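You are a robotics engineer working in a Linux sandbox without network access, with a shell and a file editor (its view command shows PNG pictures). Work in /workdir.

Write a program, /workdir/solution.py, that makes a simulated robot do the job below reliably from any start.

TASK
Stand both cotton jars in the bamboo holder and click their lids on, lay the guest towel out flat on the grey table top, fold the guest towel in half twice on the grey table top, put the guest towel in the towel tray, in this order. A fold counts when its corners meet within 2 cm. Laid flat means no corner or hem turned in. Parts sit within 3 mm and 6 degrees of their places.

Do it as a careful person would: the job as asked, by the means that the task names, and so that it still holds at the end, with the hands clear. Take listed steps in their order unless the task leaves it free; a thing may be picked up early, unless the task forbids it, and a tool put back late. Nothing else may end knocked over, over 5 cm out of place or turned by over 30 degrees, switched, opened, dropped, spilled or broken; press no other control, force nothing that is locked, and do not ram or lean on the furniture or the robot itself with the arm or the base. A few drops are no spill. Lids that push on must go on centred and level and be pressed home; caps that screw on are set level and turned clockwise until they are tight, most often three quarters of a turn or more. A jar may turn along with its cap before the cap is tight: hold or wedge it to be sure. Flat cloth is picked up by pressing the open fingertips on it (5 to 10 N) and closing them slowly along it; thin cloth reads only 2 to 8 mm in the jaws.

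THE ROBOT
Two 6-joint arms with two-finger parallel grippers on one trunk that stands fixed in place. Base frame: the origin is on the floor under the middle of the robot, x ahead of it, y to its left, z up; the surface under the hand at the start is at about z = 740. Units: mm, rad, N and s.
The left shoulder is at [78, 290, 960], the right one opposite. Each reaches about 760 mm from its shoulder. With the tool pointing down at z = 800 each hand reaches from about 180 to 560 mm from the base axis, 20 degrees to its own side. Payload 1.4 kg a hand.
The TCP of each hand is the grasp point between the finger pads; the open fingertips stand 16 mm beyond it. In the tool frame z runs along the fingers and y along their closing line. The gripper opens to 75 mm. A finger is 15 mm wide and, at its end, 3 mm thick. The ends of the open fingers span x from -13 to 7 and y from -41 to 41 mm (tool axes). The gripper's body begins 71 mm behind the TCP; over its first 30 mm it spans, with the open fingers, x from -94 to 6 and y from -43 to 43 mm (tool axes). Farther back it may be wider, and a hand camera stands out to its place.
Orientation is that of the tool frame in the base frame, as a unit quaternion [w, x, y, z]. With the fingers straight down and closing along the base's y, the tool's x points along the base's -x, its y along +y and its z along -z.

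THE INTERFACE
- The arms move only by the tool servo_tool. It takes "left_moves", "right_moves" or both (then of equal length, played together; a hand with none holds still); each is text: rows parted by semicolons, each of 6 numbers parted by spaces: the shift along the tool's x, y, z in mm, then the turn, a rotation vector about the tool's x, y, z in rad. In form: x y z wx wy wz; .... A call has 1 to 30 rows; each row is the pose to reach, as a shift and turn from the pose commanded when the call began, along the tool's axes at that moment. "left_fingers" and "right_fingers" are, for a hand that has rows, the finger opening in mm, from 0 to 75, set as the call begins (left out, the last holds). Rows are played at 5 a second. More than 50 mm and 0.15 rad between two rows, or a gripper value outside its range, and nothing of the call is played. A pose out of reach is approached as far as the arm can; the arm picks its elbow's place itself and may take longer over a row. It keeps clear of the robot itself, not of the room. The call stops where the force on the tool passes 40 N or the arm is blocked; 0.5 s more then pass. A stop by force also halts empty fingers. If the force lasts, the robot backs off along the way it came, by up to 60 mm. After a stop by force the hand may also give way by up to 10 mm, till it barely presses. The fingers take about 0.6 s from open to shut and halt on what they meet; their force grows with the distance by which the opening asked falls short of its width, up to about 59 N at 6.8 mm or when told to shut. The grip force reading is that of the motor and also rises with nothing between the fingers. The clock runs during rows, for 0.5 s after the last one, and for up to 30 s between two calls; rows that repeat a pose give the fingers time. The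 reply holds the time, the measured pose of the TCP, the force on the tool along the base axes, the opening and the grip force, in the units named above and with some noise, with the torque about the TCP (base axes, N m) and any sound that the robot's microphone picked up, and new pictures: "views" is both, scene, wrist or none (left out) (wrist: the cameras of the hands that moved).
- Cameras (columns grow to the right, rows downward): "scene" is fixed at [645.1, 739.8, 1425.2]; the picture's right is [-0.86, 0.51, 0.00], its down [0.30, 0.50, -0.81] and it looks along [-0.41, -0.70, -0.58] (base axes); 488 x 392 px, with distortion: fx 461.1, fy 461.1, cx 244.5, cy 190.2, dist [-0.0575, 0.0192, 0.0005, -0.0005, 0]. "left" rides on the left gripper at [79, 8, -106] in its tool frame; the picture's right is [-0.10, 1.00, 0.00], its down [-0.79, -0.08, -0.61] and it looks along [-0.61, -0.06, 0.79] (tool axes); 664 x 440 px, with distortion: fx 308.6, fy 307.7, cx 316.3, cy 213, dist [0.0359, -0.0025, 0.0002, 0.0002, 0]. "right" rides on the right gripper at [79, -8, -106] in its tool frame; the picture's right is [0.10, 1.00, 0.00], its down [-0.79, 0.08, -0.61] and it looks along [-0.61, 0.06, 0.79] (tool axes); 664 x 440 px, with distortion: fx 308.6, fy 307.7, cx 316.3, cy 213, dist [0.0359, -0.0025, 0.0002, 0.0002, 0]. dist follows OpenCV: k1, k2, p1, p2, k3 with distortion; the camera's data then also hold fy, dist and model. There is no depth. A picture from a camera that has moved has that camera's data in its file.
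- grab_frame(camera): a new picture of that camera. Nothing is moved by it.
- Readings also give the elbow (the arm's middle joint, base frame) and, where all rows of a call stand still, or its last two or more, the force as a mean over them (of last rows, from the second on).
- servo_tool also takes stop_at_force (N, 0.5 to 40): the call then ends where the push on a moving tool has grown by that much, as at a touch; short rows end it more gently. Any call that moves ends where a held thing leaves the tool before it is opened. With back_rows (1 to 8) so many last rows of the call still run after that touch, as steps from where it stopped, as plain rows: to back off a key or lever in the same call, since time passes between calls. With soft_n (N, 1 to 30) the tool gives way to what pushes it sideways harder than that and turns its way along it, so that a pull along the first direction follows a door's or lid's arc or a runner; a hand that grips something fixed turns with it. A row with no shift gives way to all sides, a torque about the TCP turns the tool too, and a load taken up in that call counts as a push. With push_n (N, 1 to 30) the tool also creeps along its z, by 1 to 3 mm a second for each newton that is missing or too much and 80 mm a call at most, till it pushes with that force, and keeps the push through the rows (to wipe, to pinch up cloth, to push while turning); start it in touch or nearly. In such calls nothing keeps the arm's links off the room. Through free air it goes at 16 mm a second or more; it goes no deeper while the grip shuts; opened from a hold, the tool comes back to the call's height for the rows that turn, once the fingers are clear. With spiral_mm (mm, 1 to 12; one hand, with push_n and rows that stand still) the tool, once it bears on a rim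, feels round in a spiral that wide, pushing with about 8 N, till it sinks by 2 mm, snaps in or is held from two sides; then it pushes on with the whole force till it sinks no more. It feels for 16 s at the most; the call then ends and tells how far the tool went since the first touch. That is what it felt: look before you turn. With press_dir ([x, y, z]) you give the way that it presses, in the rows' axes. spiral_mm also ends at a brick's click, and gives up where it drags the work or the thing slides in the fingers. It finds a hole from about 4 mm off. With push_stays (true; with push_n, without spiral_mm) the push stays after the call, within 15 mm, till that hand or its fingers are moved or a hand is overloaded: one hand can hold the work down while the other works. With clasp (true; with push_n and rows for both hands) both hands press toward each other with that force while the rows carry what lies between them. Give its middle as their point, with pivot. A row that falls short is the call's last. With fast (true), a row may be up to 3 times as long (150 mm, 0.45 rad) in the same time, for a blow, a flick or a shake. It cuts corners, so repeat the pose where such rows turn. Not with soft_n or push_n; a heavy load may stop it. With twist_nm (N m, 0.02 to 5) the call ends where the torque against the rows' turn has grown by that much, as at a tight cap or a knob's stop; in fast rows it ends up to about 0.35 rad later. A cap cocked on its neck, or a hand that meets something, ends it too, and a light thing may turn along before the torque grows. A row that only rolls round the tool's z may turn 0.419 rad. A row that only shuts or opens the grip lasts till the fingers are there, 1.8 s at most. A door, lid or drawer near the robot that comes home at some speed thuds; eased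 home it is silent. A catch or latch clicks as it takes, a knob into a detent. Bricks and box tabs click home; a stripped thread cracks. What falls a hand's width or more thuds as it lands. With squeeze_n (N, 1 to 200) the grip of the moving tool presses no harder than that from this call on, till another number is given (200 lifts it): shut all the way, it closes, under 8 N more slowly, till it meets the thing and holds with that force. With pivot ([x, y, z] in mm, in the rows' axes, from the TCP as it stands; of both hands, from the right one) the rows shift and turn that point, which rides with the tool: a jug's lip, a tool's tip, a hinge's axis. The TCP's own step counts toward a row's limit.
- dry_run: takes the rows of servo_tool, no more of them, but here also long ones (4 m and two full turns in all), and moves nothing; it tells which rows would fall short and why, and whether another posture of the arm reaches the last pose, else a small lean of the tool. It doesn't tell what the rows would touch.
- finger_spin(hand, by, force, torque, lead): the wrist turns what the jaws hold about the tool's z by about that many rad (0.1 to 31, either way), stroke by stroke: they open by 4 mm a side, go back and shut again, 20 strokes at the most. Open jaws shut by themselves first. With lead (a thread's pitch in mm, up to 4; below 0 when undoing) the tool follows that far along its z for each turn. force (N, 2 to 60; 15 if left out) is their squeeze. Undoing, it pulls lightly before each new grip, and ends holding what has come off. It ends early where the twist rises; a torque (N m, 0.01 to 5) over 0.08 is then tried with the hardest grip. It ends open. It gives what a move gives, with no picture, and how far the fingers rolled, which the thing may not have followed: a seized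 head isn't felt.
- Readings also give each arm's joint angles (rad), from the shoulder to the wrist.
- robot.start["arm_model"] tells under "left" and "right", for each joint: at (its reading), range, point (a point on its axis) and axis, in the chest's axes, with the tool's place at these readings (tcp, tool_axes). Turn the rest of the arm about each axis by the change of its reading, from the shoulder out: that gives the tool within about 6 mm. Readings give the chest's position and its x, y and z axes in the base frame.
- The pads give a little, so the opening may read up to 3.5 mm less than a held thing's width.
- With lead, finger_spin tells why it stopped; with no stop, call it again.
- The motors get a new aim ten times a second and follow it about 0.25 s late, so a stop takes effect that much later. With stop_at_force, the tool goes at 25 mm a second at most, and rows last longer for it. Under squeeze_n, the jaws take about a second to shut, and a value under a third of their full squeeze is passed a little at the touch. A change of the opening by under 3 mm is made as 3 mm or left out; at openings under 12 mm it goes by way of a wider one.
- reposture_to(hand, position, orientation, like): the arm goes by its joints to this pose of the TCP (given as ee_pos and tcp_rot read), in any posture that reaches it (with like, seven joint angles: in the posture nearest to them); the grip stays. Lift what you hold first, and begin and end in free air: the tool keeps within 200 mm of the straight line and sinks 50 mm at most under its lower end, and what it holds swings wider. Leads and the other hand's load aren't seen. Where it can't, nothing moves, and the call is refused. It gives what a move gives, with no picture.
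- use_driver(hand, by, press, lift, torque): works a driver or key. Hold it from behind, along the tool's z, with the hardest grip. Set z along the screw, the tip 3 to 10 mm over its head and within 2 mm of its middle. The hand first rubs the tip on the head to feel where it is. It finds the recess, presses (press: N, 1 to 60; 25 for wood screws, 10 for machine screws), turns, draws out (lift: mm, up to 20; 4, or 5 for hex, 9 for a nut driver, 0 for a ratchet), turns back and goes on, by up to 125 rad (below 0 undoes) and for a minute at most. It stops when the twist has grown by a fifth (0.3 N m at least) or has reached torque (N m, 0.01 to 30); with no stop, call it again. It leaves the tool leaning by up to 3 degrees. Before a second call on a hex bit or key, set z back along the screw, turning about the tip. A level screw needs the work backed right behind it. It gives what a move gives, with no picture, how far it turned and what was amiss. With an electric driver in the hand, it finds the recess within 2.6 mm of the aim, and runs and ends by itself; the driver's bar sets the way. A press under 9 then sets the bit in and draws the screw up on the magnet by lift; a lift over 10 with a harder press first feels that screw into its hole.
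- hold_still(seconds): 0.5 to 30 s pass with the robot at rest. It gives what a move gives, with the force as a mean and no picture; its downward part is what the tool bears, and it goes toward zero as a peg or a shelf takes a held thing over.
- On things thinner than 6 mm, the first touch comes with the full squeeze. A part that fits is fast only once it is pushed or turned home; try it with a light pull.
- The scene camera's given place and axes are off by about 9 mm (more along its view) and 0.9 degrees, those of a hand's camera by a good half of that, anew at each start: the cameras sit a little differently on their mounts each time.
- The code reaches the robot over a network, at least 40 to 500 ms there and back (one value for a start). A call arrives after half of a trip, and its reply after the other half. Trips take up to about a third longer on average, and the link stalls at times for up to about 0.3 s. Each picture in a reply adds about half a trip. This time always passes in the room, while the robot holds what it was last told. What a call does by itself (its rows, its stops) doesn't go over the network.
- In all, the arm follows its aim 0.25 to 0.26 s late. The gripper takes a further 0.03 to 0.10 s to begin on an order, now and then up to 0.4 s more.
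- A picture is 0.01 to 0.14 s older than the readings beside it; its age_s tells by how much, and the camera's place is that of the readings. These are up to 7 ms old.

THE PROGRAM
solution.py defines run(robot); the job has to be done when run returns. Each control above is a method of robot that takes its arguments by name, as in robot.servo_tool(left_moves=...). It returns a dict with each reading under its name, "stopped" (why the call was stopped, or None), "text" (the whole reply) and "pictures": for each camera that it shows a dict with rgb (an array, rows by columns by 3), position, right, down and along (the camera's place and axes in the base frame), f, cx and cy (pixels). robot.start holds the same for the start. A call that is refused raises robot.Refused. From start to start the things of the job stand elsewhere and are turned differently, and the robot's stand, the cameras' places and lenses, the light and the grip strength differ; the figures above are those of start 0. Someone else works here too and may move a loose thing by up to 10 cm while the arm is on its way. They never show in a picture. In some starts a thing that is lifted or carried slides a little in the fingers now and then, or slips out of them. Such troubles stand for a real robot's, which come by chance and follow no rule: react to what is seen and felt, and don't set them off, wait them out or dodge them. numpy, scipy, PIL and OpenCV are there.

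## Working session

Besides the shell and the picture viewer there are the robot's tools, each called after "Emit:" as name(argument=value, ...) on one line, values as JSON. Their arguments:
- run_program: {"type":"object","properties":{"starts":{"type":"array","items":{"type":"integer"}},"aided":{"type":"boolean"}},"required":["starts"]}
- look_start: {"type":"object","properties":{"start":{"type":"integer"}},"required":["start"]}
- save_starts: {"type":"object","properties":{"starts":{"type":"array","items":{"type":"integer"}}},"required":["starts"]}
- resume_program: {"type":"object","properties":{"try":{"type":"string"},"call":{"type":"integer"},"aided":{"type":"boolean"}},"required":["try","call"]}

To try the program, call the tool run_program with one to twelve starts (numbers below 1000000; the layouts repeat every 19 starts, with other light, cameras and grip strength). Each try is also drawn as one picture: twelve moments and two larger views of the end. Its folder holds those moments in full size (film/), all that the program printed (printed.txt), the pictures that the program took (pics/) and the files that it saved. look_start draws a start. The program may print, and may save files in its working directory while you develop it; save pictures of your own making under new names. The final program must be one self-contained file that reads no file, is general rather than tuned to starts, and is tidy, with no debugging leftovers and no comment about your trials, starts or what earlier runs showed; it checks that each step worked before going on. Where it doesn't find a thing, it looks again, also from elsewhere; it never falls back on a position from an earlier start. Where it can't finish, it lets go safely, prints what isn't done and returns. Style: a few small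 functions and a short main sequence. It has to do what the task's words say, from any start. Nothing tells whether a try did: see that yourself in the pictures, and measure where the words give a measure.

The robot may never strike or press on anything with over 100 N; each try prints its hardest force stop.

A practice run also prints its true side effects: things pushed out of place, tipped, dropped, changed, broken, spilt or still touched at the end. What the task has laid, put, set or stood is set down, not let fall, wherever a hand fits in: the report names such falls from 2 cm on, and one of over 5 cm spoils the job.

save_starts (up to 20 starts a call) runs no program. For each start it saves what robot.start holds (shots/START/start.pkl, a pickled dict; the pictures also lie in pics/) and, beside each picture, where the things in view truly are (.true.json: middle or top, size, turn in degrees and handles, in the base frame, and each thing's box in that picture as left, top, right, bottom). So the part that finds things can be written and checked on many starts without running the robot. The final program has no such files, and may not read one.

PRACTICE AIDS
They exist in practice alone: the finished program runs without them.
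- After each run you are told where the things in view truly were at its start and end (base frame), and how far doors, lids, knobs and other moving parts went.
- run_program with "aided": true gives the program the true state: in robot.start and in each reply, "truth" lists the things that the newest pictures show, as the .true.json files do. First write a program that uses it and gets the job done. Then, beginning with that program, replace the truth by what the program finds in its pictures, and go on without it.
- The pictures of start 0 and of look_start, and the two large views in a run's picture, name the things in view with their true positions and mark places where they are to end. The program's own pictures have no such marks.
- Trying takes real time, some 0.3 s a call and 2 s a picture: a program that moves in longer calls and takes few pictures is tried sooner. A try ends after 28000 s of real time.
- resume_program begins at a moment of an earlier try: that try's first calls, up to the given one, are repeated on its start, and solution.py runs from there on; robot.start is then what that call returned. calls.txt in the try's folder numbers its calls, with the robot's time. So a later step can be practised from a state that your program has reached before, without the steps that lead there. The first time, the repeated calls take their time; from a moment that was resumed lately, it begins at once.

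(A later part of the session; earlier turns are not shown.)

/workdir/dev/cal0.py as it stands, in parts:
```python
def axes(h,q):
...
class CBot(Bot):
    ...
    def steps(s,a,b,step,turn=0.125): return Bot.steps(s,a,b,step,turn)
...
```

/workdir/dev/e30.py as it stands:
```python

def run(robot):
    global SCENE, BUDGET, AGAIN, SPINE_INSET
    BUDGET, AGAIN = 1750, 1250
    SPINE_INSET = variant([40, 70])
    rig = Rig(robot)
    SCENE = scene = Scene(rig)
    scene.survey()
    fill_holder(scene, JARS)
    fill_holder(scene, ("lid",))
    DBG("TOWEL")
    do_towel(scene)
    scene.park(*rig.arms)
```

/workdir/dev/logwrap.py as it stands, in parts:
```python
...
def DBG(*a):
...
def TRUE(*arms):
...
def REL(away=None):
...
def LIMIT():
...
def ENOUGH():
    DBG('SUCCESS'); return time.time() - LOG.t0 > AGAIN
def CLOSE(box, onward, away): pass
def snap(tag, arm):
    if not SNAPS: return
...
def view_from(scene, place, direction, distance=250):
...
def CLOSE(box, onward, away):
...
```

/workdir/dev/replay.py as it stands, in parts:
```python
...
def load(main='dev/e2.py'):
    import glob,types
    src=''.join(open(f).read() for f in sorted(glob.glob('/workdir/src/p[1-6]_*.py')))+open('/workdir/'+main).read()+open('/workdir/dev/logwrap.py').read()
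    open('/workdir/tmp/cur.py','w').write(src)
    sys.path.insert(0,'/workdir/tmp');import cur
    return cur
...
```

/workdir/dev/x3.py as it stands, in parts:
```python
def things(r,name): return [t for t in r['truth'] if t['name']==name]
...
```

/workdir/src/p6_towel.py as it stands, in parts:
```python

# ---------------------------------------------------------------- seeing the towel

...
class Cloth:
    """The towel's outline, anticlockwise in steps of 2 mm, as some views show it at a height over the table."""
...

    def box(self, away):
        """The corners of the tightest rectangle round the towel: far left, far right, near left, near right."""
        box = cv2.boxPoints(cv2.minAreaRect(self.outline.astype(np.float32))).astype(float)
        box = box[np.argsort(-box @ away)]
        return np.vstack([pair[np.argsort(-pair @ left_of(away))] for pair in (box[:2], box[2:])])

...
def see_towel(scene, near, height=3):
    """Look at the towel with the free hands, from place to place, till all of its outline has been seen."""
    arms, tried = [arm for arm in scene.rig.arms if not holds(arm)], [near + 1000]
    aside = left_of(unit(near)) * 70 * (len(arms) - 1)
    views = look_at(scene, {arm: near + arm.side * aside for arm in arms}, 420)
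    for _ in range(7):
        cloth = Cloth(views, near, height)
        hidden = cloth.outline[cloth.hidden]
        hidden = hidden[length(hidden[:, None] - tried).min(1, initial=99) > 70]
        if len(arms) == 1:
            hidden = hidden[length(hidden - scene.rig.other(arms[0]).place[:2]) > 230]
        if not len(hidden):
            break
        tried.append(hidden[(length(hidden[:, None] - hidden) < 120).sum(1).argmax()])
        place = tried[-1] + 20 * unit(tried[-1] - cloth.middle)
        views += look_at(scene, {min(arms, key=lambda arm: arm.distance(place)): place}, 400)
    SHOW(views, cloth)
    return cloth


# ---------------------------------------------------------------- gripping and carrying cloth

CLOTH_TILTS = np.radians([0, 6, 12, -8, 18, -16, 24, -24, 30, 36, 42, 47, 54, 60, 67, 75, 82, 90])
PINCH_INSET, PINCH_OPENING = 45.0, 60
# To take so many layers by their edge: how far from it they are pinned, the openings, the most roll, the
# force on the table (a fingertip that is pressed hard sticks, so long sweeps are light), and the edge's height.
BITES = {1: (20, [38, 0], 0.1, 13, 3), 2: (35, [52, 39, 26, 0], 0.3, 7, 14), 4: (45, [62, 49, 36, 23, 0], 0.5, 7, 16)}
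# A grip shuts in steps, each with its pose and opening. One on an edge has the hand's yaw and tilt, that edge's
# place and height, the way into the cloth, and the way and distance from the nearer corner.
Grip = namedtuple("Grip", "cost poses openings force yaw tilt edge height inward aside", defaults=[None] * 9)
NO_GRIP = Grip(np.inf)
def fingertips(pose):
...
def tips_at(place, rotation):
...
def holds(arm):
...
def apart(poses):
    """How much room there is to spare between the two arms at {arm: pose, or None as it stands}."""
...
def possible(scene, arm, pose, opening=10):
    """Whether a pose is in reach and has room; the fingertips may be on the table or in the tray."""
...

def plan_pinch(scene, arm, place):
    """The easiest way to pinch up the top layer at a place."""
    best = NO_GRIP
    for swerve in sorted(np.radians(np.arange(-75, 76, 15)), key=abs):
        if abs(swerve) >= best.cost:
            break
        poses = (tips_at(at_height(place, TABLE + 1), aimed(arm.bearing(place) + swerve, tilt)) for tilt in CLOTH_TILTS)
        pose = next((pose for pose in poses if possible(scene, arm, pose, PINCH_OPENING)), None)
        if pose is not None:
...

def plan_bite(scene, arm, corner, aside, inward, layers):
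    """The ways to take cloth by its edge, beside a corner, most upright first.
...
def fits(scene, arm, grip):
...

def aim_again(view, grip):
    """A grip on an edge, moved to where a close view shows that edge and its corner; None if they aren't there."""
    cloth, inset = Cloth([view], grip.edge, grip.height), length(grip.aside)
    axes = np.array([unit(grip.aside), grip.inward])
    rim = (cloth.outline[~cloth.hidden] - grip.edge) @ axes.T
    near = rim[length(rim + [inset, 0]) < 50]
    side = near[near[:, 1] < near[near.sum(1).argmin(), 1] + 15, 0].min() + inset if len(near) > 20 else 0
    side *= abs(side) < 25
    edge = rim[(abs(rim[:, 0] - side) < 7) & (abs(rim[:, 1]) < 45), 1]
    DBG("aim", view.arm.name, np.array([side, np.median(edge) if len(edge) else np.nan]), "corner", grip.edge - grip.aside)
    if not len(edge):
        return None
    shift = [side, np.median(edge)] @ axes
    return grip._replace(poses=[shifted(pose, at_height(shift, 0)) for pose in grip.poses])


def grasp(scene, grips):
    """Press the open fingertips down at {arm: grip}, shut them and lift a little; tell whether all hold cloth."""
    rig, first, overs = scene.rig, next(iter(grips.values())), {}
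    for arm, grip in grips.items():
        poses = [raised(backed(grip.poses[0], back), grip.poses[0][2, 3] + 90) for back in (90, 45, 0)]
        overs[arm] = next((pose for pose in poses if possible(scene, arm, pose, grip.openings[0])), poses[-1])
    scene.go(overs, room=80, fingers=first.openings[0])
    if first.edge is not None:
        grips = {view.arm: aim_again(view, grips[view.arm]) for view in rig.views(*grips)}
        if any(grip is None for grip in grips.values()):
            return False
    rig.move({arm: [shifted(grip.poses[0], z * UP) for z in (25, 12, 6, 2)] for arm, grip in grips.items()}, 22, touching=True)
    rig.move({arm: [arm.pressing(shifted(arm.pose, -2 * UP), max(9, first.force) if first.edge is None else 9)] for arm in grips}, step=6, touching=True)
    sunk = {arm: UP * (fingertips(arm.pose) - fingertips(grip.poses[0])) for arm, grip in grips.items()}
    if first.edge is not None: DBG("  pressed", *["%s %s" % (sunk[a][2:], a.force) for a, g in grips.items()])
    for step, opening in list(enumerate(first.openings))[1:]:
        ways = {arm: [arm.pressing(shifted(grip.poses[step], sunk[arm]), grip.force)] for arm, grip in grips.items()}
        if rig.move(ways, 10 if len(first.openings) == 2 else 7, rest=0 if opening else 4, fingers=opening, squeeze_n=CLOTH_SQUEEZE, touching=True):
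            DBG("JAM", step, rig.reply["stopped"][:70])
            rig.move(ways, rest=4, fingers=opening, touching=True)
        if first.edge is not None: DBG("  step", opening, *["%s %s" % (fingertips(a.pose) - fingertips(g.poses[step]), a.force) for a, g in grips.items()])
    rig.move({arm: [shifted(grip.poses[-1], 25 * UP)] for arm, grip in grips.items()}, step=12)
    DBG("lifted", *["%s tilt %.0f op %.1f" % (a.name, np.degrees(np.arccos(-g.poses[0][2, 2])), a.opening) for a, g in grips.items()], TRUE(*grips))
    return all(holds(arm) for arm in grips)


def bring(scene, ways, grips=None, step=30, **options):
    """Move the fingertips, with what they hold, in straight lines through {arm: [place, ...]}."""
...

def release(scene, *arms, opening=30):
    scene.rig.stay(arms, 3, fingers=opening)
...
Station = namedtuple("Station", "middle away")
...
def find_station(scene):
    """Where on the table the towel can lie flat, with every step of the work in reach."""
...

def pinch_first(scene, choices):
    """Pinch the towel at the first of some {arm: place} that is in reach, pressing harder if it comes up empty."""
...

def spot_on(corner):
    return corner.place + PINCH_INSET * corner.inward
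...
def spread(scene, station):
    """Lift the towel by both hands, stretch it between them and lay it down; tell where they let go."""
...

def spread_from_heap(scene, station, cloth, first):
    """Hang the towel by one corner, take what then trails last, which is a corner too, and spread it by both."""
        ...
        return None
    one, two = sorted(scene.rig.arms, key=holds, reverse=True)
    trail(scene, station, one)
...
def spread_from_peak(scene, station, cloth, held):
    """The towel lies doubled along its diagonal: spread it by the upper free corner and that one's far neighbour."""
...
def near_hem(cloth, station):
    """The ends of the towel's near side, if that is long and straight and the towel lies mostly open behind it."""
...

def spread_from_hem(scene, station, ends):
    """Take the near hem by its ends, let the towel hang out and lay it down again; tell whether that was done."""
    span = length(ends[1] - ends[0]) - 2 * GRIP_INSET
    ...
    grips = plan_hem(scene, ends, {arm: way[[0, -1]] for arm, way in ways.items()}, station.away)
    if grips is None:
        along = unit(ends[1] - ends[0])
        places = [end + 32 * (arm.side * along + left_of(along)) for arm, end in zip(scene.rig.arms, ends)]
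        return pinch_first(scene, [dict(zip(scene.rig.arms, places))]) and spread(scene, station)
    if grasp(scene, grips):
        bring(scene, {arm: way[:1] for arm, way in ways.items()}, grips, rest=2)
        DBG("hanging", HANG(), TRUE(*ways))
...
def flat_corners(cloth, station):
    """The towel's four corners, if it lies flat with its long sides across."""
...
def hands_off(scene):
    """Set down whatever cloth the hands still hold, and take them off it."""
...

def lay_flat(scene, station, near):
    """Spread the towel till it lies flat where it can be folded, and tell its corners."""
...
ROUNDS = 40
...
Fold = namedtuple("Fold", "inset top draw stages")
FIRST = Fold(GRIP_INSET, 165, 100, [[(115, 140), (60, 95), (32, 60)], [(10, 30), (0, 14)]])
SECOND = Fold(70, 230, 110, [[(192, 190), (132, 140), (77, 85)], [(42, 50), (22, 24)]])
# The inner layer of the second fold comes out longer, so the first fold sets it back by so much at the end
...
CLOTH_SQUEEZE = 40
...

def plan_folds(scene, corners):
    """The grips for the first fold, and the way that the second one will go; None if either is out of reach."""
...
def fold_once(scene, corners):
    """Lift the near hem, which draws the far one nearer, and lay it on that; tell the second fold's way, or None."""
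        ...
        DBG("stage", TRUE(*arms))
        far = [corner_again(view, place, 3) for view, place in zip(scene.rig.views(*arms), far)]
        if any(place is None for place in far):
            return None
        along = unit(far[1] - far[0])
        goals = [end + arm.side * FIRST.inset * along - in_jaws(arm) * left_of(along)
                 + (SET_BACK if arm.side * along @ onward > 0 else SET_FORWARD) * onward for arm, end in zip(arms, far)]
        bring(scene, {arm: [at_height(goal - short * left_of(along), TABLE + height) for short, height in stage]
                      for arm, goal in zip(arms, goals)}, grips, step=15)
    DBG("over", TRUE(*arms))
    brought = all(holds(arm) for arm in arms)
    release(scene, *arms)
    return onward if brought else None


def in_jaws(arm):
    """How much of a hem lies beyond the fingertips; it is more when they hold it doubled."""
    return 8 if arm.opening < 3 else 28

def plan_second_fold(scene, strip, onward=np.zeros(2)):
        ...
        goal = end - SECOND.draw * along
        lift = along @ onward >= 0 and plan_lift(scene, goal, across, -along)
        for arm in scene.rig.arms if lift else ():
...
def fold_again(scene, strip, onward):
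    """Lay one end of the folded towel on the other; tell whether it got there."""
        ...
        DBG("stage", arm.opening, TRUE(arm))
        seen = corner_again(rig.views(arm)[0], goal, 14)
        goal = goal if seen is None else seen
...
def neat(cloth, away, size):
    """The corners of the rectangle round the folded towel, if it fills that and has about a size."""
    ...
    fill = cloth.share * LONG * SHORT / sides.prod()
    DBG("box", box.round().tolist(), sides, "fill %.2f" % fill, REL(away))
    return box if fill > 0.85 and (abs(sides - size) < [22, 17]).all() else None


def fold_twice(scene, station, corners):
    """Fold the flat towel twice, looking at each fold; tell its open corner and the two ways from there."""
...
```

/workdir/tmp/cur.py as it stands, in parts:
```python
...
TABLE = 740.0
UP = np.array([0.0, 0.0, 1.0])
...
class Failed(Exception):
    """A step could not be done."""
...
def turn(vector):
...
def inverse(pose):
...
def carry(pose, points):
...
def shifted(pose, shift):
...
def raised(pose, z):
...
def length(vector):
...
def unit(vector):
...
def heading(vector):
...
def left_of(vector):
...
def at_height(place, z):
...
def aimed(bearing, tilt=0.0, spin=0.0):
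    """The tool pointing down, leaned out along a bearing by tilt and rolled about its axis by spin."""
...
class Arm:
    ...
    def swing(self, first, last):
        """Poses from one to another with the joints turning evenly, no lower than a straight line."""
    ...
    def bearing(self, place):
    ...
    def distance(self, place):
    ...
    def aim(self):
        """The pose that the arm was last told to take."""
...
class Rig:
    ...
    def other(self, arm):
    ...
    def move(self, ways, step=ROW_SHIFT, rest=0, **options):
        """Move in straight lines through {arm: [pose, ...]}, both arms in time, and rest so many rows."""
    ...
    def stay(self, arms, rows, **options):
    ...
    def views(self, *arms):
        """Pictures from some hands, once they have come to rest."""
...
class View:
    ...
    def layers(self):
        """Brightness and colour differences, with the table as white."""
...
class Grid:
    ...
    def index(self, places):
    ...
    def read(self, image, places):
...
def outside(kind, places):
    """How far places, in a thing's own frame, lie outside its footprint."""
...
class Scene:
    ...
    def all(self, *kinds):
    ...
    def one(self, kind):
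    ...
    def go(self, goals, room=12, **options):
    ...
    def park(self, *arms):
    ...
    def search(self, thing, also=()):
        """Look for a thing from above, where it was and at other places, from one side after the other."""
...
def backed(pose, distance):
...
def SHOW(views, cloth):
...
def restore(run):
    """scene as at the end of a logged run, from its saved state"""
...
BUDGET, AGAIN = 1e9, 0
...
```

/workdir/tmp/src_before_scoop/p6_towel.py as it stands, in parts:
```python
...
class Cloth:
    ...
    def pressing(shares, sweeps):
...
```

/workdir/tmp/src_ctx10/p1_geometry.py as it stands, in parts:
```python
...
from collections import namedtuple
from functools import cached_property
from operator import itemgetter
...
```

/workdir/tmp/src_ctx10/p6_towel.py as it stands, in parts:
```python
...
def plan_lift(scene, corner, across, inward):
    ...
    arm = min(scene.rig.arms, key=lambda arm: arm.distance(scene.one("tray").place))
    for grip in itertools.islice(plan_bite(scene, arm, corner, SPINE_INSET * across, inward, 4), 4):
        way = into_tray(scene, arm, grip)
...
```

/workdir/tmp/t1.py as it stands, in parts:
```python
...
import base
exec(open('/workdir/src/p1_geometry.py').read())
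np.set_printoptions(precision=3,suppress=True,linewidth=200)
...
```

```bash
cd /workdir; cp -r src tmp/src_ctx11; python3 - <<'E'
import re
p='src/p6_towel.py'; s=open(p).read()
def sub(a,b,count=1):
    global s
    assert s.count(a)>=1,a
    s=s.replace(a,b,count)
def between(start,end,new):
    global s
    i=s.index(start); j=s.index(end,i)
    s=s[:i]+new+s[j:]

# ---- vision
sub('''    def box(self, away):''','''    def corner_at(self, place, axes, stretch=(10, 45)):
        """Where two edges meet near a place, given the two ways into the cloth; None if they are not seen.

        The second edge is taken at a stretch of it, by the distances from the corner.
        """
        facing = left_of(unit(np.roll(self.outline, -3, 0) - np.roll(self.outline, 3, 0))) @ axes.T
        for more, edge in itertools.product((45, 0, 0), (0, 1)):
            off, along = ((self.outline - place) @ axes[[edge, 1 - edge]].T).T
            first, last = stretch if edge else (10, 45)
            on = ~self.hidden & (facing[:, edge] > 0.7) & (abs(off) < 48) & (along > first) & (along < last + more)
            if on.sum() < 3:
                return None
            place = place + np.median(off[on]) * axes[edge]
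        return place

    def box(self, away):''')

between('def plan_pinch(','def plan_bite(','''def plan_pinch(scene, arm, place, height=1):
    """The easiest way to pinch up the top layer at a place."""
    best = NO_GRIP
    for swerve in sorted(np.radians(np.arange(-75, 76, 15)), key=abs):
        if abs(swerve) >= best.cost:
            break
        poses = (tips_at(at_height(place, TABLE + height), aimed(arm.bearing(place) + swerve, tilt)) for tilt in CLOTH_TILTS)
        pose = next((pose for pose in poses if possible(scene, arm, pose, PINCH_OPENING)), None)
        if pose is not None:
            cost = abs(swerve) + 2 * np.arccos(-pose[2, 2]) ** 2
            best = min(best, Grip(cost, [pose, pose], [PINCH_OPENING, 0], 9), key=by_first)
    return best


''')

between('def aim_again(','def bring(','''def aim_again(view, grip):
    """A grip on an edge, moved to where a close view shows that edge and its corner; None if they aren't there."""
    corner, inset = grip.edge - grip.aside, length(grip.aside)
    seen = Cloth([view], grip.edge, grip.height).corner_at(corner, np.array([unit(grip.aside), grip.inward]),
                                                           (inset - 8, inset + 8))
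    DBG("aim", view.arm.name, seen is not None and np.array([unit(grip.aside), grip.inward]) @ (seen - corner), "corner", corner)
    if seen is None:
        return None
    return grip._replace(poses=[shifted(pose, at_height(seen - corner, 0)) for pose in grip.poses])


def touch_down(scene, poses, force, heights=(25, 12, 6, 2)):
    """Lower the fingertips to {arm: pose} and press; tell how much higher than that they come to rest."""
    scene.rig.move({arm: [shifted(pose, z * UP) for z in heights] for arm, pose in poses.items()}, 22, touching=True)
    scene.rig.move({arm: [arm.pressing(shifted(arm.pose, -2 * UP), force)] for arm in poses}, step=6, touching=True)
    return {arm: UP * (fingertips(arm.pose) - fingertips(pose)) for arm, pose in poses.items()}


def grasp(scene, grips):
    """Press the open fingertips down at {arm: grip}, shut them and lift a little; tell whether all hold cloth."""
    rig, first, overs = scene.rig, next(iter(grips.values())), {}
    for arm, grip in grips.items():
        poses = [raised(backed(grip.poses[0], back), grip.poses[0][2, 3] + 100) for back in (45, 90, 0)]
        overs[arm] = next((pose for pose in poses if possible(scene, arm, pose, grip.openings[0])), poses[-1])
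    scene.go(overs, room=80, fingers=first.openings[0])
    if first.edge is not None:
        grips = {view.arm: aim_again(view, grips[view.arm]) for view in rig.views(*grips)}
        if any(grip is None for grip in grips.values()):
            return False
    rest = touch_down(scene, {arm: grip.poses[0] for arm, grip in grips.items()}, first.force if first.edge is None else 9)
    for step, opening in list(enumerate(first.openings))[1:]:
        ways = {arm: [arm.pressing(shifted(grip.poses[step], rest[arm]), grip.force)] for arm, grip in grips.items()}
        if rig.move(ways, 10 if len(first.openings) == 2 else 7, rest=0 if opening else 4, fingers=opening, squeeze_n=CLOTH_SQUEEZE, touching=True):
            DBG("JAM", step, str(rig.reply["stopped"])[:70])
            rig.move(ways, rest=4, fingers=opening, touching=True)
    rig.move({arm: [shifted(grip.poses[-1], 25 * UP)] for arm, grip in grips.items()}, step=12)
    DBG("lifted", *["%s tilt %.0f rest %.0f op %.1f" % (a.name, np.degrees(np.arccos(-g.poses[0][2, 2])), rest[a][2], a.opening) for a, g in grips.items()], TRUE(*grips))
    return all(holds(arm) for arm in grips)


def smooth_out(scene, arm, pose, openings, onward=np.zeros(2)):
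    """Undo a pinch: press down at a pose and open step by step, so that the fingertips spread the ridge again."""
    pose = shifted(pose, touch_down(scene, {arm: pose}, 9, (6, 0))[arm])
    for opening in openings:
        scene.rig.move({arm: [arm.pressing(shifted(pose, at_height(onward * (opening - 16), 0)), 9)]},
                       step=7, rest=1, fingers=opening, touching=True)
    lift_off(scene, arm)


def pinch(scene, grips):
    """Pinch up the top layer alone: harder if a hand comes up empty, more narrowly if it takes more layers."""
    grasp(scene, grips)
    for arm, grip in grips.items():
        for _ in range(2):
            opening = grip.openings[0]
            if arm.opening > ONE_LAYER:
                smooth_out(scene, arm, shifted(grip.poses[0], 5 * UP), [opening / 2, opening])
                grip = grip._replace(openings=[0.68 * opening, 0])
            elif not holds(arm) and grip.force < 15:
                grip = grip._replace(force=15, openings=[min(1.25 * opening, PINCH_OPENING), 0])
            else:
                break
            grasp(scene, {arm: grip})
    return all(holds(arm) for arm in grips)


''')
between('def release(','# ------','''def lift_off(scene, *arms):
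    scene.rig.move({arm: [shifted(arm.pose, 30 * UP), shifted(arm.pose, 75 * UP)] for arm in arms}, step=15)
    DBG("released", TRUE())


def release(scene, *arms, opening=30):
    scene.rig.stay(arms, 3, fingers=opening)
    lift_off(scene, *arms)


def pat(scene, poses):
    """Press down with the shut fingertips at {arm: pose}, where a grip has left the cloth curled up."""
    scene.go({arm: shifted(pose, 50 * UP) for arm, pose in poses.items()}, fingers=0, rest=1)
    touch_down(scene, poses, 10, (30, 18, 9, 3, 0))
    scene.rig.stay(poses, 2, touching=True)
    lift_off(scene, *poses)


''')
sub('PINCH_INSET, PINCH_OPENING = 45.0, 60\n','PINCH_INSET, PINCH_OPENING, CLOTH_SQUEEZE = 45.0, 60, 40\n# A pinch of one layer reads less than this, and one of all four more than that.\nONE_LAYER, FOUR_LAYERS = 6.8, 14.6\n')

between('def pinch_first(','def spot_on(','''def pinch_first(scene, choices, height=1):
    """Pinch the towel at the first of some {arm: place} that is in reach and gives a hold."""
    missed = []
    for choice in choices:
        if len(missed) == 3 or any(length(place - other) < 20 for place in choice.values() for other in missed):
            continue
        grips = {arm: plan_pinch(scene, arm, place, height) for arm, place in choice.items()}
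        if max(grip.cost for grip in grips.values()) < np.inf:
            poses = {arm: grips[arm].poses[0] if arm in grips else None for arm in scene.rig.arms}
            scene.park(*[arm for arm in poses if arm not in grips and not holds(arm)])
            if apart(poses) < 0:
                continue
            if pinch(scene, grips) or len(grips) == 2:
                return all(holds(arm) for arm in grips)
            missed += choice.values()
    return False


''')
between('def spread_from_heap(','    one, two = sorted','''def spread_from_heap(scene, station, spots, height):
    """Hang the towel by one corner, take what then trails last, which is a corner too, and spread it by both."""
    if not pinch_first(scene, [{arm: place} for place in spots
                               for arm in sorted(scene.rig.arms, key=lambda arm: arm.distance(place))], height):
        return None
''')
sub('def spread_from_heap(','''def likely_corners(cloth, fresh):
    """Places to pinch, the likeliest to be a true corner first; a fresh heap is best taken where it sticks out."""
    def promise(corner):
        return corner.flaw if corner.flaw < 2.5 and not fresh else 15 - length(corner.place - cloth.middle) / 30

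    return [spot_on(corner) for corner in sorted(cloth.corners, key=promise)] + [cloth.middle]


def spread_from_heap(''')
sub('''def spread_from_hem(''','''def spread_from_side(scene, station, ends, inward):
    """Pinch the top layer near both ends of a side, and spread the towel by these."""
    places = [end + 32 * (arm.side * unit(ends[1] - ends[0]) + inward) for arm, end in zip(scene.rig.arms, ends)]
    if pinch_first(scene, [dict(zip(scene.rig.arms, places))]):
        spread(scene, station)


def spread_from_hem(''')
between('''    if grips is None:
        along = unit(ends[1] - ends[0])''','''        bring(scene, {arm: way[:1] for arm, way in ways.items()}, grips, rest=2)''','''    if grips is None:
        spread_from_side(scene, station, ends, left_of(unit(ends[1] - ends[0])))
    elif grasp(scene, grips):
''')
sub('''lay it down again; tell whether that was done."""''','''lay it down again."""''')
between('def lay_flat(','# ------','''def lay_flat(scene, station, near, open_corner=None):
    """Spread the towel till it lies flat where it can be folded, and tell its corners."""
    held, hem_tries = None, 0
    if open_corner is not None:
        spots = [open_corner.place + inset * open_corner.axes.sum(0) for inset in (38, 55)]
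        held, near = spread_from_heap(scene, station, spots, 12), station.middle
    for count in range(ROUNDS):
        hands_off(scene)
        cloth = see_towel(scene, near); LIMIT()
        corners, ends, strip = flat_corners(cloth, station), near_hem(cloth, station), neat(cloth, station.away, STRIP)
        DBG("ROUND", count, "share %.2f" % cloth.share, "hem", ends is not None and ends.round().tolist())
        if corners is not None and plan_folds(scene, corners):
            return corners
        if ends is not None and hem_tries < 6:
            spread_from_hem(scene, station, ends)
            held, hem_tries = None, hem_tries + 1
        elif strip is not None and count % 3 == 0:
            spread_from_side(scene, station, strip[:2], unit(strip[2] - strip[0]))
            held = None
        elif held is not None and length(held[0] - held[1]) > 365:
            spread_from_peak(scene, station, cloth, held)
            held = None
        else:
            held, hem_tries = spread_from_heap(scene, station, likely_corners(cloth, count == 0), 1), 0
        near = station.middle
    raise Failed("the towel would not lie flat")


''')
between('SECOND = Fold(','def plan_folds(','''SECOND = Fold(70, 230, 130, [[(192, 190), (132, 140)], [(77, 85)], [(42, 50), (22, 24)]])
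STRIP, PACKET = (428, 150), (212, 152)
# The inner layer of the second fold comes out longer, so the first fold sets it back by so much at the end
# that will be lifted, and forward by so much at the other.
SET_BACK, SET_FORWARD = 13, 6
# The folded towel is pinched so far from its open end and from its hems, and the fingers shut in these steps.
PACKET_PINCH, PACKET_OPENINGS = (56, 63), [75, 55, 35, 0]
# The hand's way when it lays the folded towel in the tray: how far from the tray's middle, how high, and the
# most and the least that it leans, so that the open end is laid outward.
TRAY_WAY = [(140, 215, 0.6, -0.3), (135, 160, 0.6, -0.3), (70, 115, 0.6, 0), (5, 75, 0.6, 0.3),
            (-30, 62, 0.6, 0.6), (-33, 24, 0.6, 0.6), (-33, 16, 0.15, 0.15)]
Move = namedtuple("Move", "cost arm grip goal")
# The corner where the four layers lie free, and the ways from there along the hems and along the open end.
OpenCorner = namedtuple("OpenCorner", "place axes")


def corner_again(view, place, axes, height):
    """Where a corner is now, as one view shows it near where it should be; None if it isn't there."""
    seen = Cloth([view], place, height).corner_at(place, np.array(axes))
    DBG("again", view.arm.name, place, seen is not None and np.array(axes) @ (seen - place))
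    return seen


''')
between('''        far = [corner_again(view, place, 3)''','''        if any(place is None''','''        along = unit(far[1] - far[0])
        far = [corner_again(view, place, (view.arm.side * along, -left_of(along)), 3)
               for view, place in zip(scene.rig.views(*arms), far)]
''')
sub('''    brought = all(holds(arm) for arm in arms)
    release(scene, *arms)
    return onward if brought else None''','''    brought = all(holds(arm) for arm in arms)
    curls = {arm: tips_at(at_height(goal + (in_jaws(arm) - 12) * left_of(along), TABLE + 6), arm.aim[:3, :3])
             for arm, goal in zip(arms, goals)}
    release(scene, *arms)
    if not brought:
        return None
    pat(scene, curls)
    return onward''')
sub('return 8 if arm.opening < 3 else 28','return 11 if arm.opening < 3 else 28')
sub('seen = corner_again(rig.views(arm)[0], goal, 14)','seen = corner_again(rig.views(arm)[0], goal, (-grip.inward, unit(grip.aside)), 11)')
sub('2: (35, [52, 39, 26, 0], 0.3, 7, 14), 4: (45, [62, 49, 36, 23, 0], 0.5, 7, 16)}','2: (35, [52, 39, 26, 0], 0.3, 7, 11)}')
sub('''    DBG("box", box.round().tolist(), sides, "fill %.2f" % fill, REL(away))
    return box if fill > 0.85 and (abs(sides - size) < [22, 17]).all() else None''','''    DBG("box", box.round().tolist(), sides, "fill %.2f" % fill, REL(away))
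    return box if fill > 0.82 and (abs(sides - size) < [24, 19]).all() else None''')
i=s.index('def fold_twice(')
s=s[:i]+'''def open_corner(box, toward_it):
    """That corner of the rectangle round the folded towel which lies most in a direction."""
    at = (box @ toward_it).argmax()
    return OpenCorner(box[at], unit(box[np.argsort(-length(box - box[at]))[1:3]] - box[at]))


def fold_twice(scene, station, corners):
    """Fold the flat towel twice, looking at each fold; tell its open corner, if there is one, and whether it is neat."""
    onward = fold_once(scene, corners)
    if onward is None:
        return None, False
    DBG("FOLD1")
    strip = neat(see_towel(scene, corners[2:].mean(0) + 115 * station.away, 8), station.away, STRIP)
    if strip is None or not fold_again(scene, strip, onward):
        return None, False
    DBG("FOLD2")
    cloth = see_towel(scene, strip.mean(0), 12)
    corner = open_corner(cloth.box(station.away), onward + station.away)
    CLOSE(corner)
    return corner, neat(cloth, station.away, PACKET) is not None


def into_tray(scene, arm, lie, spin, tilt, aside):
    """The poses that lay the hanging towel in the tray, its closed end first; None if they are out of reach."""
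    middle, way = scene.one("tray").place[:2] + aside * left_of(lie), []
    for ahead, height, most, least in TRAY_WAY:
        poses = (tips_at(at_height(middle + ahead * lie, TABLE + height),
                         turn(at_height(lean * left_of(lie), 0)) @ aimed(heading(lie) + spin, tilt))
                 for lean in np.arange(most, least - 0.01, -0.3))
        way.append(next((pose for pose in poses if possible(scene, arm, pose)), None))
        if way[-1] is None:
            return None
    return way


def plan_lift(scene, corner, further=0):
    """The hand and pinch that take the folded towel near its open corner, and their way into the tray."""
    tray, inward, (deep, wide) = scene.one("tray"), corner.axes[0], np.add(PACKET_PINCH, further)
    arm = min(scene.rig.arms, key=lambda arm: arm.distance(tray.place))
    place, aside = corner.place + [deep, wide] @ corner.axes, left_of(inward) @ corner.axes[1] * (wide - PACKET[1] / 2 - 8)
    lies = sorted((tray.pose[:2, 1], -tray.pose[:2, 1]), key=lambda lie: lie @ (tray.place - arm.foot)[:2])
    for tilt, spin in itertools.product(CLOTH_TILTS[:11], (np.pi / 2, -np.pi / 2)):
        pose = tips_at(at_height(place, TABLE + 9), aimed(heading(inward) + spin, tilt))
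        grip = Grip(abs(tilt), [pose] * len(PACKET_OPENINGS), PACKET_OPENINGS, 9, heading(inward) + spin, tilt)
        for lie in lies if fits(scene, arm, grip) else ():
            way = into_tray(scene, arm, lie, spin, tilt, aside)
            if way:
                return Move(abs(tilt), arm, grip, way)
    return None


def pick_up(scene, corner):
    """Pinch the folded towel till the jaws hold all four layers; tell the plan for that, or None."""
    for further in ((0, 0), (5, 12), (10, 24)):
        plan = plan_lift(scene, corner, further)
        if plan is None:
            DBG("no lift")
            continue
        scene.park(scene.rig.other(plan.arm))
        if grasp(scene, {plan.arm: plan.grip}) and plan.arm.opening > FOUR_LAYERS:
            return plan
        smooth_out(scene, plan.arm, plan.grip.poses[0], (35, 55, 73))
        DBG("put back", REL())
    return None


def put_away(scene, corner):
    """Carry the folded towel into the tray; tell its open corner, and whether it lies within the rim and still neat."""
    rig, tray = scene.rig, scene.one("tray")
    scene.search(tray)
    plan = pick_up(scene, corner)
    if plan is None:
        return corner, False
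    _, arm, grip, way = plan
    bring(scene, {arm: [at_height(fingertips(grip.poses[0])[:2] + ahead * corner.axes[0], TABLE + height)
                        for ahead, height in ((40, 100), (60, 215))]}, {arm: grip}, step=18)
    DBG("hanging", arm.opening, REL())
    rig.move({arm: arm.swing(arm.aim, way[0])}, step=22, rest=4)
    rig.move({arm: way[1:-2]}, step=15)
    rig.move({arm: way[-2:]}, step=8)
    DBG("down", arm.opening, REL())
    outward = unit(fingertips(way[-1]) - fingertips(way[0]) * [1, 1, 0] - fingertips(way[-1]) * UP)[:2]
    smooth_out(scene, arm, way[-1], (35, 55, 70), 0.3 * outward)
    DBG("TRAY")
    cloth = see_towel(scene, tray.place[:2], 18)
    beyond = outside("tray", carry(inverse(tray.pose), np.insert(cloth.outline, 2, 0, -1))).max()
    corner = open_corner(cloth.box(outward), outward + left_of(outward) * (left_of(corner.axes[0]) @ corner.axes[1]))
    DBG("beyond", beyond)
    CLOSE(corner)
    return corner, neat(cloth, outward, PACKET) is not None and beyond < 0


def do_towel(scene):
    """Flatten and fold the towel and put it in the tray, beginning anew wherever a step comes out wrong."""
    heap = scene.one("towel")
    scene.things.remove(heap)
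    near, corner = heap.place[:2], None
    for _ in range(8):
        station = find_station(scene)
        corner, good = fold_twice(scene, station, lay_flat(scene, station, near, corner))
        if good:
            corner, good = put_away(scene, corner)
        if good and ENOUGH():
            return
        near = station.middle
    raise Failed("the towel would not fold neatly")
'''
sub('plan_lift(scene, goal, across, -along)','plan_lift(scene, OpenCorner(goal, np.array([-along, across])))')
open(p,'w').write(s)

p='dev/logwrap.py'; s=open(p).read()
i=s.index('def CLOSE(box, onward, away):\n    if box is None')
s=s[:i]+'''def CLOSE(corner):
    DBG('CORNER', corner.place.round(1).tolist(), corner.axes.round(3).tolist())
    view_from(SCENE, at_height(corner.place + [70, 50] @ corner.axes, TABLE + 12), np.array([1e-3, 0]), 250)
    view_from(SCENE, at_height(corner.place + [0, 30] @ corner.axes, TABLE + 12), -2 * unit([1, 0.5] @ corner.axes), 220)
'''
s=s.replace("def CLOSE(box, onward, away): pass\n","")
open(p,'w').write(s)
E
sed -i 's/, SPINE_INSET$//; /SPINE_INSET = /d' dev/e30.py; cat dev/e30.py; cat dev/mock3.py; cat tmp/t14.py
```

```text
def run(robot):
    global SCENE, BUDGET, AGAIN
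    BUDGET, AGAIN = 1750, 1250
    rig = Rig(robot)
    SCENE = scene = Scene(rig)
    scene.survey()
    fill_holder(scene, JARS)
    fill_holder(scene, ("lid",))
    DBG("TOWEL")
    do_towel(scene)
    scene.park(*rig.arms)
"""python3 dev/mock3.py RUN IDX: any towel experiment on an ideal robot, towel always flat"""
import sys;sys.argv=['x',*sys.argv[1:3],'0']
exec(open('/workdir/dev/mock.py').read().split('for i in range(int')[0])
import cv2;S=solution
shutil.rmtree('/workdir/tmp/mock',ignore_errors=True);os.mkdir('/workdir/tmp/mock');os.chdir('/workdir/tmp/mock')
def ev(views,colour,grid,z):
    im=np.full(grid.places.shape[:2],-1,np.float32);P=np.array([(285,-280),(575,-280),(575,130),(285,130)],float)
    cv2.fillPoly(im,[grid.index(P).round().astype(np.int32)],1);return im
S.evidence=ev
S.run(Mock());os.system('cat err.txt 2>/dev/null; cut -c1-110 dbg.txt | head -%s'%os.environ.get('N',14))
import sys;sys.path.insert(0,'/workdir/tmp');from t13 import *
ims=[]
for s in range(19):
    sc,tw=layout(s);t0=time.time();print(s,end=' ')
    im=np.full((300,400,3),255,np.uint8);px=lambda p:np.stack([200-np.asarray(p)[...,1]/4,260-np.asarray(p)[...,0]/4],-1).round().astype(np.int32)
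    for t in sc.things:
        z=S.KINDS[t.kind].size
        if len(z)==2: cv2.polylines(im,[px(S.carry(t.pose,np.array([[1,1,0],[1,-1,0],[-1,-1,0],[-1,1,0]])*[z[0]/2,z[1]/2,0]))],True,(0,0,0))
    cv2.rectangle(im,px([168,437]).tolist(),px([-68,-437]).tolist(),(150,150,150))
    for a in sc.rig.arms: cv2.circle(im,px(a.foot).tolist(),660//4,(255,200,200))
    for k,p in enumerate(tw):cv2.circle(im,px(p).tolist(),2,(0,0,255) if k==2 else (0,160,0),-1)
    try:
        st=S.find_station(sc);F=S.station_points(st,np.array([1,-1,1,-1])*206,np.array([1,1,-1,-1])*145);cv2.polylines(im,[px(F[[0,1,3,2]])],True,(160,160,0),2)
        P=S.plan_second_fold(sc,np.r_[F[2:]+190*st.away,F[2:]+40*st.away]);a=P.grip.edge;b=P.goal+P.grip.aside;cv2.arrowedLine(im,px(a).tolist(),px(b).tolist(),(255,0,0) if P.arm.side>0 else (0,0,255))
        print('f2',P.arm.name,'tilt %.0f cost %.2f'%(np.degrees(P.grip.tilt),P.cost),'to', 'left' if P.grip.inward[1]>0 else 'right',end=' ')
        M=S.plan_lift(sc,P.goal,S.unit(P.grip.aside),-P.grip.inward);print('lift tilt %.0f'%np.degrees(M.grip.tilt),'outward' if sc.rig.arms[1].distance(M.goal[-1][:3,3])>sc.rig.arms[1].distance(M.goal[0][:3,3]) else 'inward',end=' ')
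    except S.Failed as e:print(e,end='')
    print('%.1fs'%(time.time()-t0));ims.append(im)
cv2.imwrite('tmp/v.png',montage(ims,5,0.8,[str(i) for i in range(19)]))
```

```bash
cd /workdir; python3 - <<'E'
p='src/p6_towel.py'; s=open(p).read()
def sub(a,b,count=1):
    global s
    assert s.count(a)>=1,a
    s=s.replace(a,b,count)
sub('outward = unit(fingertips(way[-1]) - fingertips(way[0]) * [1, 1, 0] - fingertips(way[-1]) * UP)[:2]','outward = unit((fingertips(way[-1]) - fingertips(way[0]))[:2])')
sub('(wide - PACKET[1] / 2 - 8)','(wide - PACKET[1] / 2)')
sub('''    SHOW(views, cloth)
    return cloth

''','''    SHOW(views, cloth)
    return cloth


def find_towel(scene, near):
    """Look for the towel where it should be, then in the tray and all over the table."""
    for place in [near, scene.one("tray").place[:2], (420, 0), (380, 300), (380, -300), (600, 150), (600, -150)]:
        with suppress(Failed):
            cloth = see_towel(scene, np.array(place, float))
            if cloth.share > 0.1:
                return cloth
    raise Failed("the towel is not to be found")

''')
sub('cloth = see_towel(scene, near); LIMIT()','cloth = find_towel(scene, near); LIMIT()')
open(p,'w').write(s)
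p='src/p1_geometry.py'; s=open(p).read()
sub('from functools','from contextlib import suppress\nfrom functools')
open(p,'w').write(s)
E
sed -i 's/M=S.plan_lift(sc,P.goal,S.unit(P.grip.aside),-P.grip.inward)/M=S.plan_lift(sc,S.OpenCorner(P.goal,np.array([-P.grip.inward,S.unit(P.grip.aside)])))/' tmp/t14.py
cat > dev/e37.py <<'E'
def run(robot):
    global BUDGET
    rig, scene = restore('052_start28'); scene.search = lambda t: None
    station = Station(np.array([445., -55]), np.array([1., 0]))
    box = np.array([[508.0, 37.0], [500.0, -177.0], [347.0, 43.0], [339.0, -171.0]])
    corner, good = put_away(scene, open_corner(box, np.array([1, -1.])))
    DBG('good', good)
    corner, good = fold_twice(scene, station, lay_flat(scene, station, station.middle, corner))
    DBG('good', good)
E
dev/build.sh dev/e37.py; cat tmp/t13.py | head -30; python3 tmp/t14.py 2>&1 | cut -c1-150
```

```text
import sys,json,glob,pickle,time;sys.path.insert(0,'/workdir/dev')
import replay,numpy as np,cv2
S=replay.load();S.DBG=lambda*a:print(*a,end=' ')
from montage import montage
NAME={'bamboo holder':'holder','towel tray':'tray','grey table top':'table'}
def layout(s):
    T={}
    for f in glob.glob(f'/workdir/shots/{s}/pics/*.true.json')+glob.glob(f'/workdir/shots/{s+19}/pics/*.true.json'):
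        for t in json.load(open(f))['things']:
            c=t.get('centre',t.get('top'))
            if t['name'] in NAME: T[NAME[t['name']]]=S.Thing(NAME[t['name']],S.frame([c[0],c[1],740],S.about_z(np.radians(t['yaw']))))
            if t['name']=='guest towel':tw=np.array(t['own_corners'])
    class R: start=pickle.load(open(f'/workdir/shots/{s}/start.pkl','rb'))
    sc=S.Scene(S.Rig(R));sc.things=list(T.values())
    if not sc.all('tray'): sc.things.append(S.Thing('tray',sc.one('table').pose@S.frame([375,-150,0])))
    far=max(S.pockets(sc),key=lambda p:S.reach_to(sc,p));a=min(sc.rig.arms,key=lambda a:a.distance(far))
    if a.distance(far)>665: sc.one('holder').pose=S.shifted(sc.one('holder').pose,S.at_height(-S.toward(a.bearing(far))*(a.distance(far)-655),0))
    for p in S.pockets(sc): sc.things+=[S.Thing('green jar',S.frame(p)),S.Thing('lid',S.frame(p+[0,0,64]))]
    return sc,tw
if __name__=='__main__':
  ims=[]
  for s in range(19):
    sc,tw=layout(s);t0=time.time();print(s,end=' ')
    im=np.full((300,400,3),255,np.uint8);px=lambda p:np.stack([200-np.asarray(p)[...,1]/4,260-np.asarray(p)[...,0]/4],-1).round().astype(np.int32)
    for t in sc.things:
        z=S.KINDS[t.kind].size
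        if len(z)==2: cv2.polylines(im,[px(S.carry(t.pose,np.array([[1,1,0],[1,-1,0],[-1,-1,0],[-1,1,0]])*[z[0]/2,z[1]/2,0]))],True,(0,0,0))
    cv2.rectangle(im,px([168,437]).tolist(),px([-68,-437]).tolist(),(150,150,150))
    for a in sc.rig.arms: cv2.circle(im,px(a.foot).tolist(),660//4,(255,200,200))
    for k,p in enumerate(tw):cv2.circle(im,px(p).tolist(),2,(0,0,255) if k==2 else (0,160,0),-1)
0 station -5.319040618683042 [ 445. -130.] 0.0 f2 right tilt 24 cost 0.60 to right lift tilt -8 outward 1.9s
1 station -8.131914561292195 [ 400. -265.] 0.0 f2 right tilt 0 cost 0.00 to right lift tilt 0 inward 2.1s
2 station -2.3400876396285284 [ 415. -130.] 0.0 f2 right tilt 18 cost 0.49 to right lift tilt -8 outward 1.9s
3 there is no room on the table to lay the towel out11.6s
4 station 14.518074170842503 [ 430. -130.] 0.0 f2 right tilt 0 cost 0.00 to left lift tilt 0 outward 1.3s
5 station -3.536536997685402 [415.  20.] 0.0 f2 left tilt 0 cost 0.00 to right lift tilt 0 outward 1.5s
6 station 15.823183136861749 [430. 110.] 0.0 f2 left tilt 0 cost 0.21 to right lift tilt 12 outward 1.5s
7 station -2.847839273731584 [ 415. -130.] 0.0 f2 right tilt 18 cost 0.49 to right lift tilt -8 outward 1.4s
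8 station -19.701149508313918 [ 430. -400.] 10.0 f2 right tilt 0 cost 0.00 to right lift tilt 0 inward 2.0s
9 station 12.269967094511664 [445. -55.] 0.0 f2 right tilt 0 cost 0.00 to left lift tilt 0 outward 1.3s
10 station -0.9437837946038986 [430. -25.] 0.0 f2 left tilt 18 cost 0.35 to right lift tilt 0 outward 1.2s
11 station 11.766552296197712 [430. -10.] 0.0 f2 right tilt 0 cost 0.00 to left lift tilt 0 outward 1.4s
12 station 4.593631401897863 [445.  35.] 0.0 f2 left tilt 0 cost 0.00 to right lift tilt 0 outward 1.3s
13 station 8.70839418179984 [ 430. -115.] 0.0 f2 right tilt 0 cost 0.00 to left lift tilt 0 outward 1.4s
14 station 17.203437123251103 [430. -85.] 0.0 f2 right tilt 0 cost 0.00 to left lift tilt 0 outward 1.2s
15 station -0.0902759888368898 [415.  65.] 0.0 f2 right tilt 12 cost 0.45 to left lift tilt 12 outward 1.6s
16 station 1.8408020610782019 [ 430. -235.] 0.0 f2 right tilt 0 cost 0.10 to left lift tilt 6 outward 1.1s
17 station 21.653627358568322 [445.  20.] 0.0 f2 left tilt 6 cost 0.16 to right lift tilt 0 outward 1.1s
18 station 16.313095267028537 [430. 110.] 0.0 f2 left tilt 0 cost 0.21 to right lift tilt 12 outward 1.5s
```

Emit:
resume_program(try="052_start28", call=146, aided=true)

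```text
start 28: the program ran to its end; ended at 911 s after 291 calls; force stops 0; side effects: none; picture: runs/071_start28/film.png
truly, at the start (base frame, mm): bamboo holder middle [525.0, 292.0, 750.0], turned -91.0 degrees; cotton bud jar middle [339.0, 170.0, 775.0], turned 154.0 degrees; cotton pad jar middle [630.0, 260.0, 775.0], turned 59.0 degrees; bamboo lid middle [412.0, 359.0, 754.0], turned -68.0 degrees; bamboo lid middle [436.0, 237.0, 754.0], turned -45.0 degrees; guest towel middle [453.0, -78.0, 759.0], its own corners [[406.0, -113.0, 743.0], [519.0, -169.0, 743.0], [523.0, 89.0, 743.0], [333.0, -101.0, 762.0]], 35% lying open; grey table top top [588.0, -50.0, 740.0], turned -90.0 degrees; tray top [438.0, -425.0, 746.0], turned -90.0 degrees
truly, at the end (base frame, mm): bamboo holder middle [525.0, 291.0, 750.0], turned -91.0 degrees; cotton bud jar middle [526.0, 333.0, 783.0], turned -177.0 degrees; cotton pad jar middle [523.0, 247.0, 783.0], turned 56.0 degrees; bamboo lid middle [523.0, 247.0, 826.0], turned -84.0 degrees; bamboo lid middle [526.0, 333.0, 826.0], turned -31.0 degrees; guest towel middle [434.0, -55.0, 751.0], its own corners [[496.0, 50.0, 748.0], [499.0, 48.0, 743.0], [483.0, 38.0, 768.0], [491.0, 60.0, 751.0]], 27% lying open; grey table top top [588.0, -50.0, 740.0], turned -90.0 degrees; tray top [437.0, -431.0, 746.0], turned -92.0 degrees; towel tray middle [437.0, -431.0, 752.0], turned -92.0 degrees
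calls 292 clock 911.3 real 1293
```

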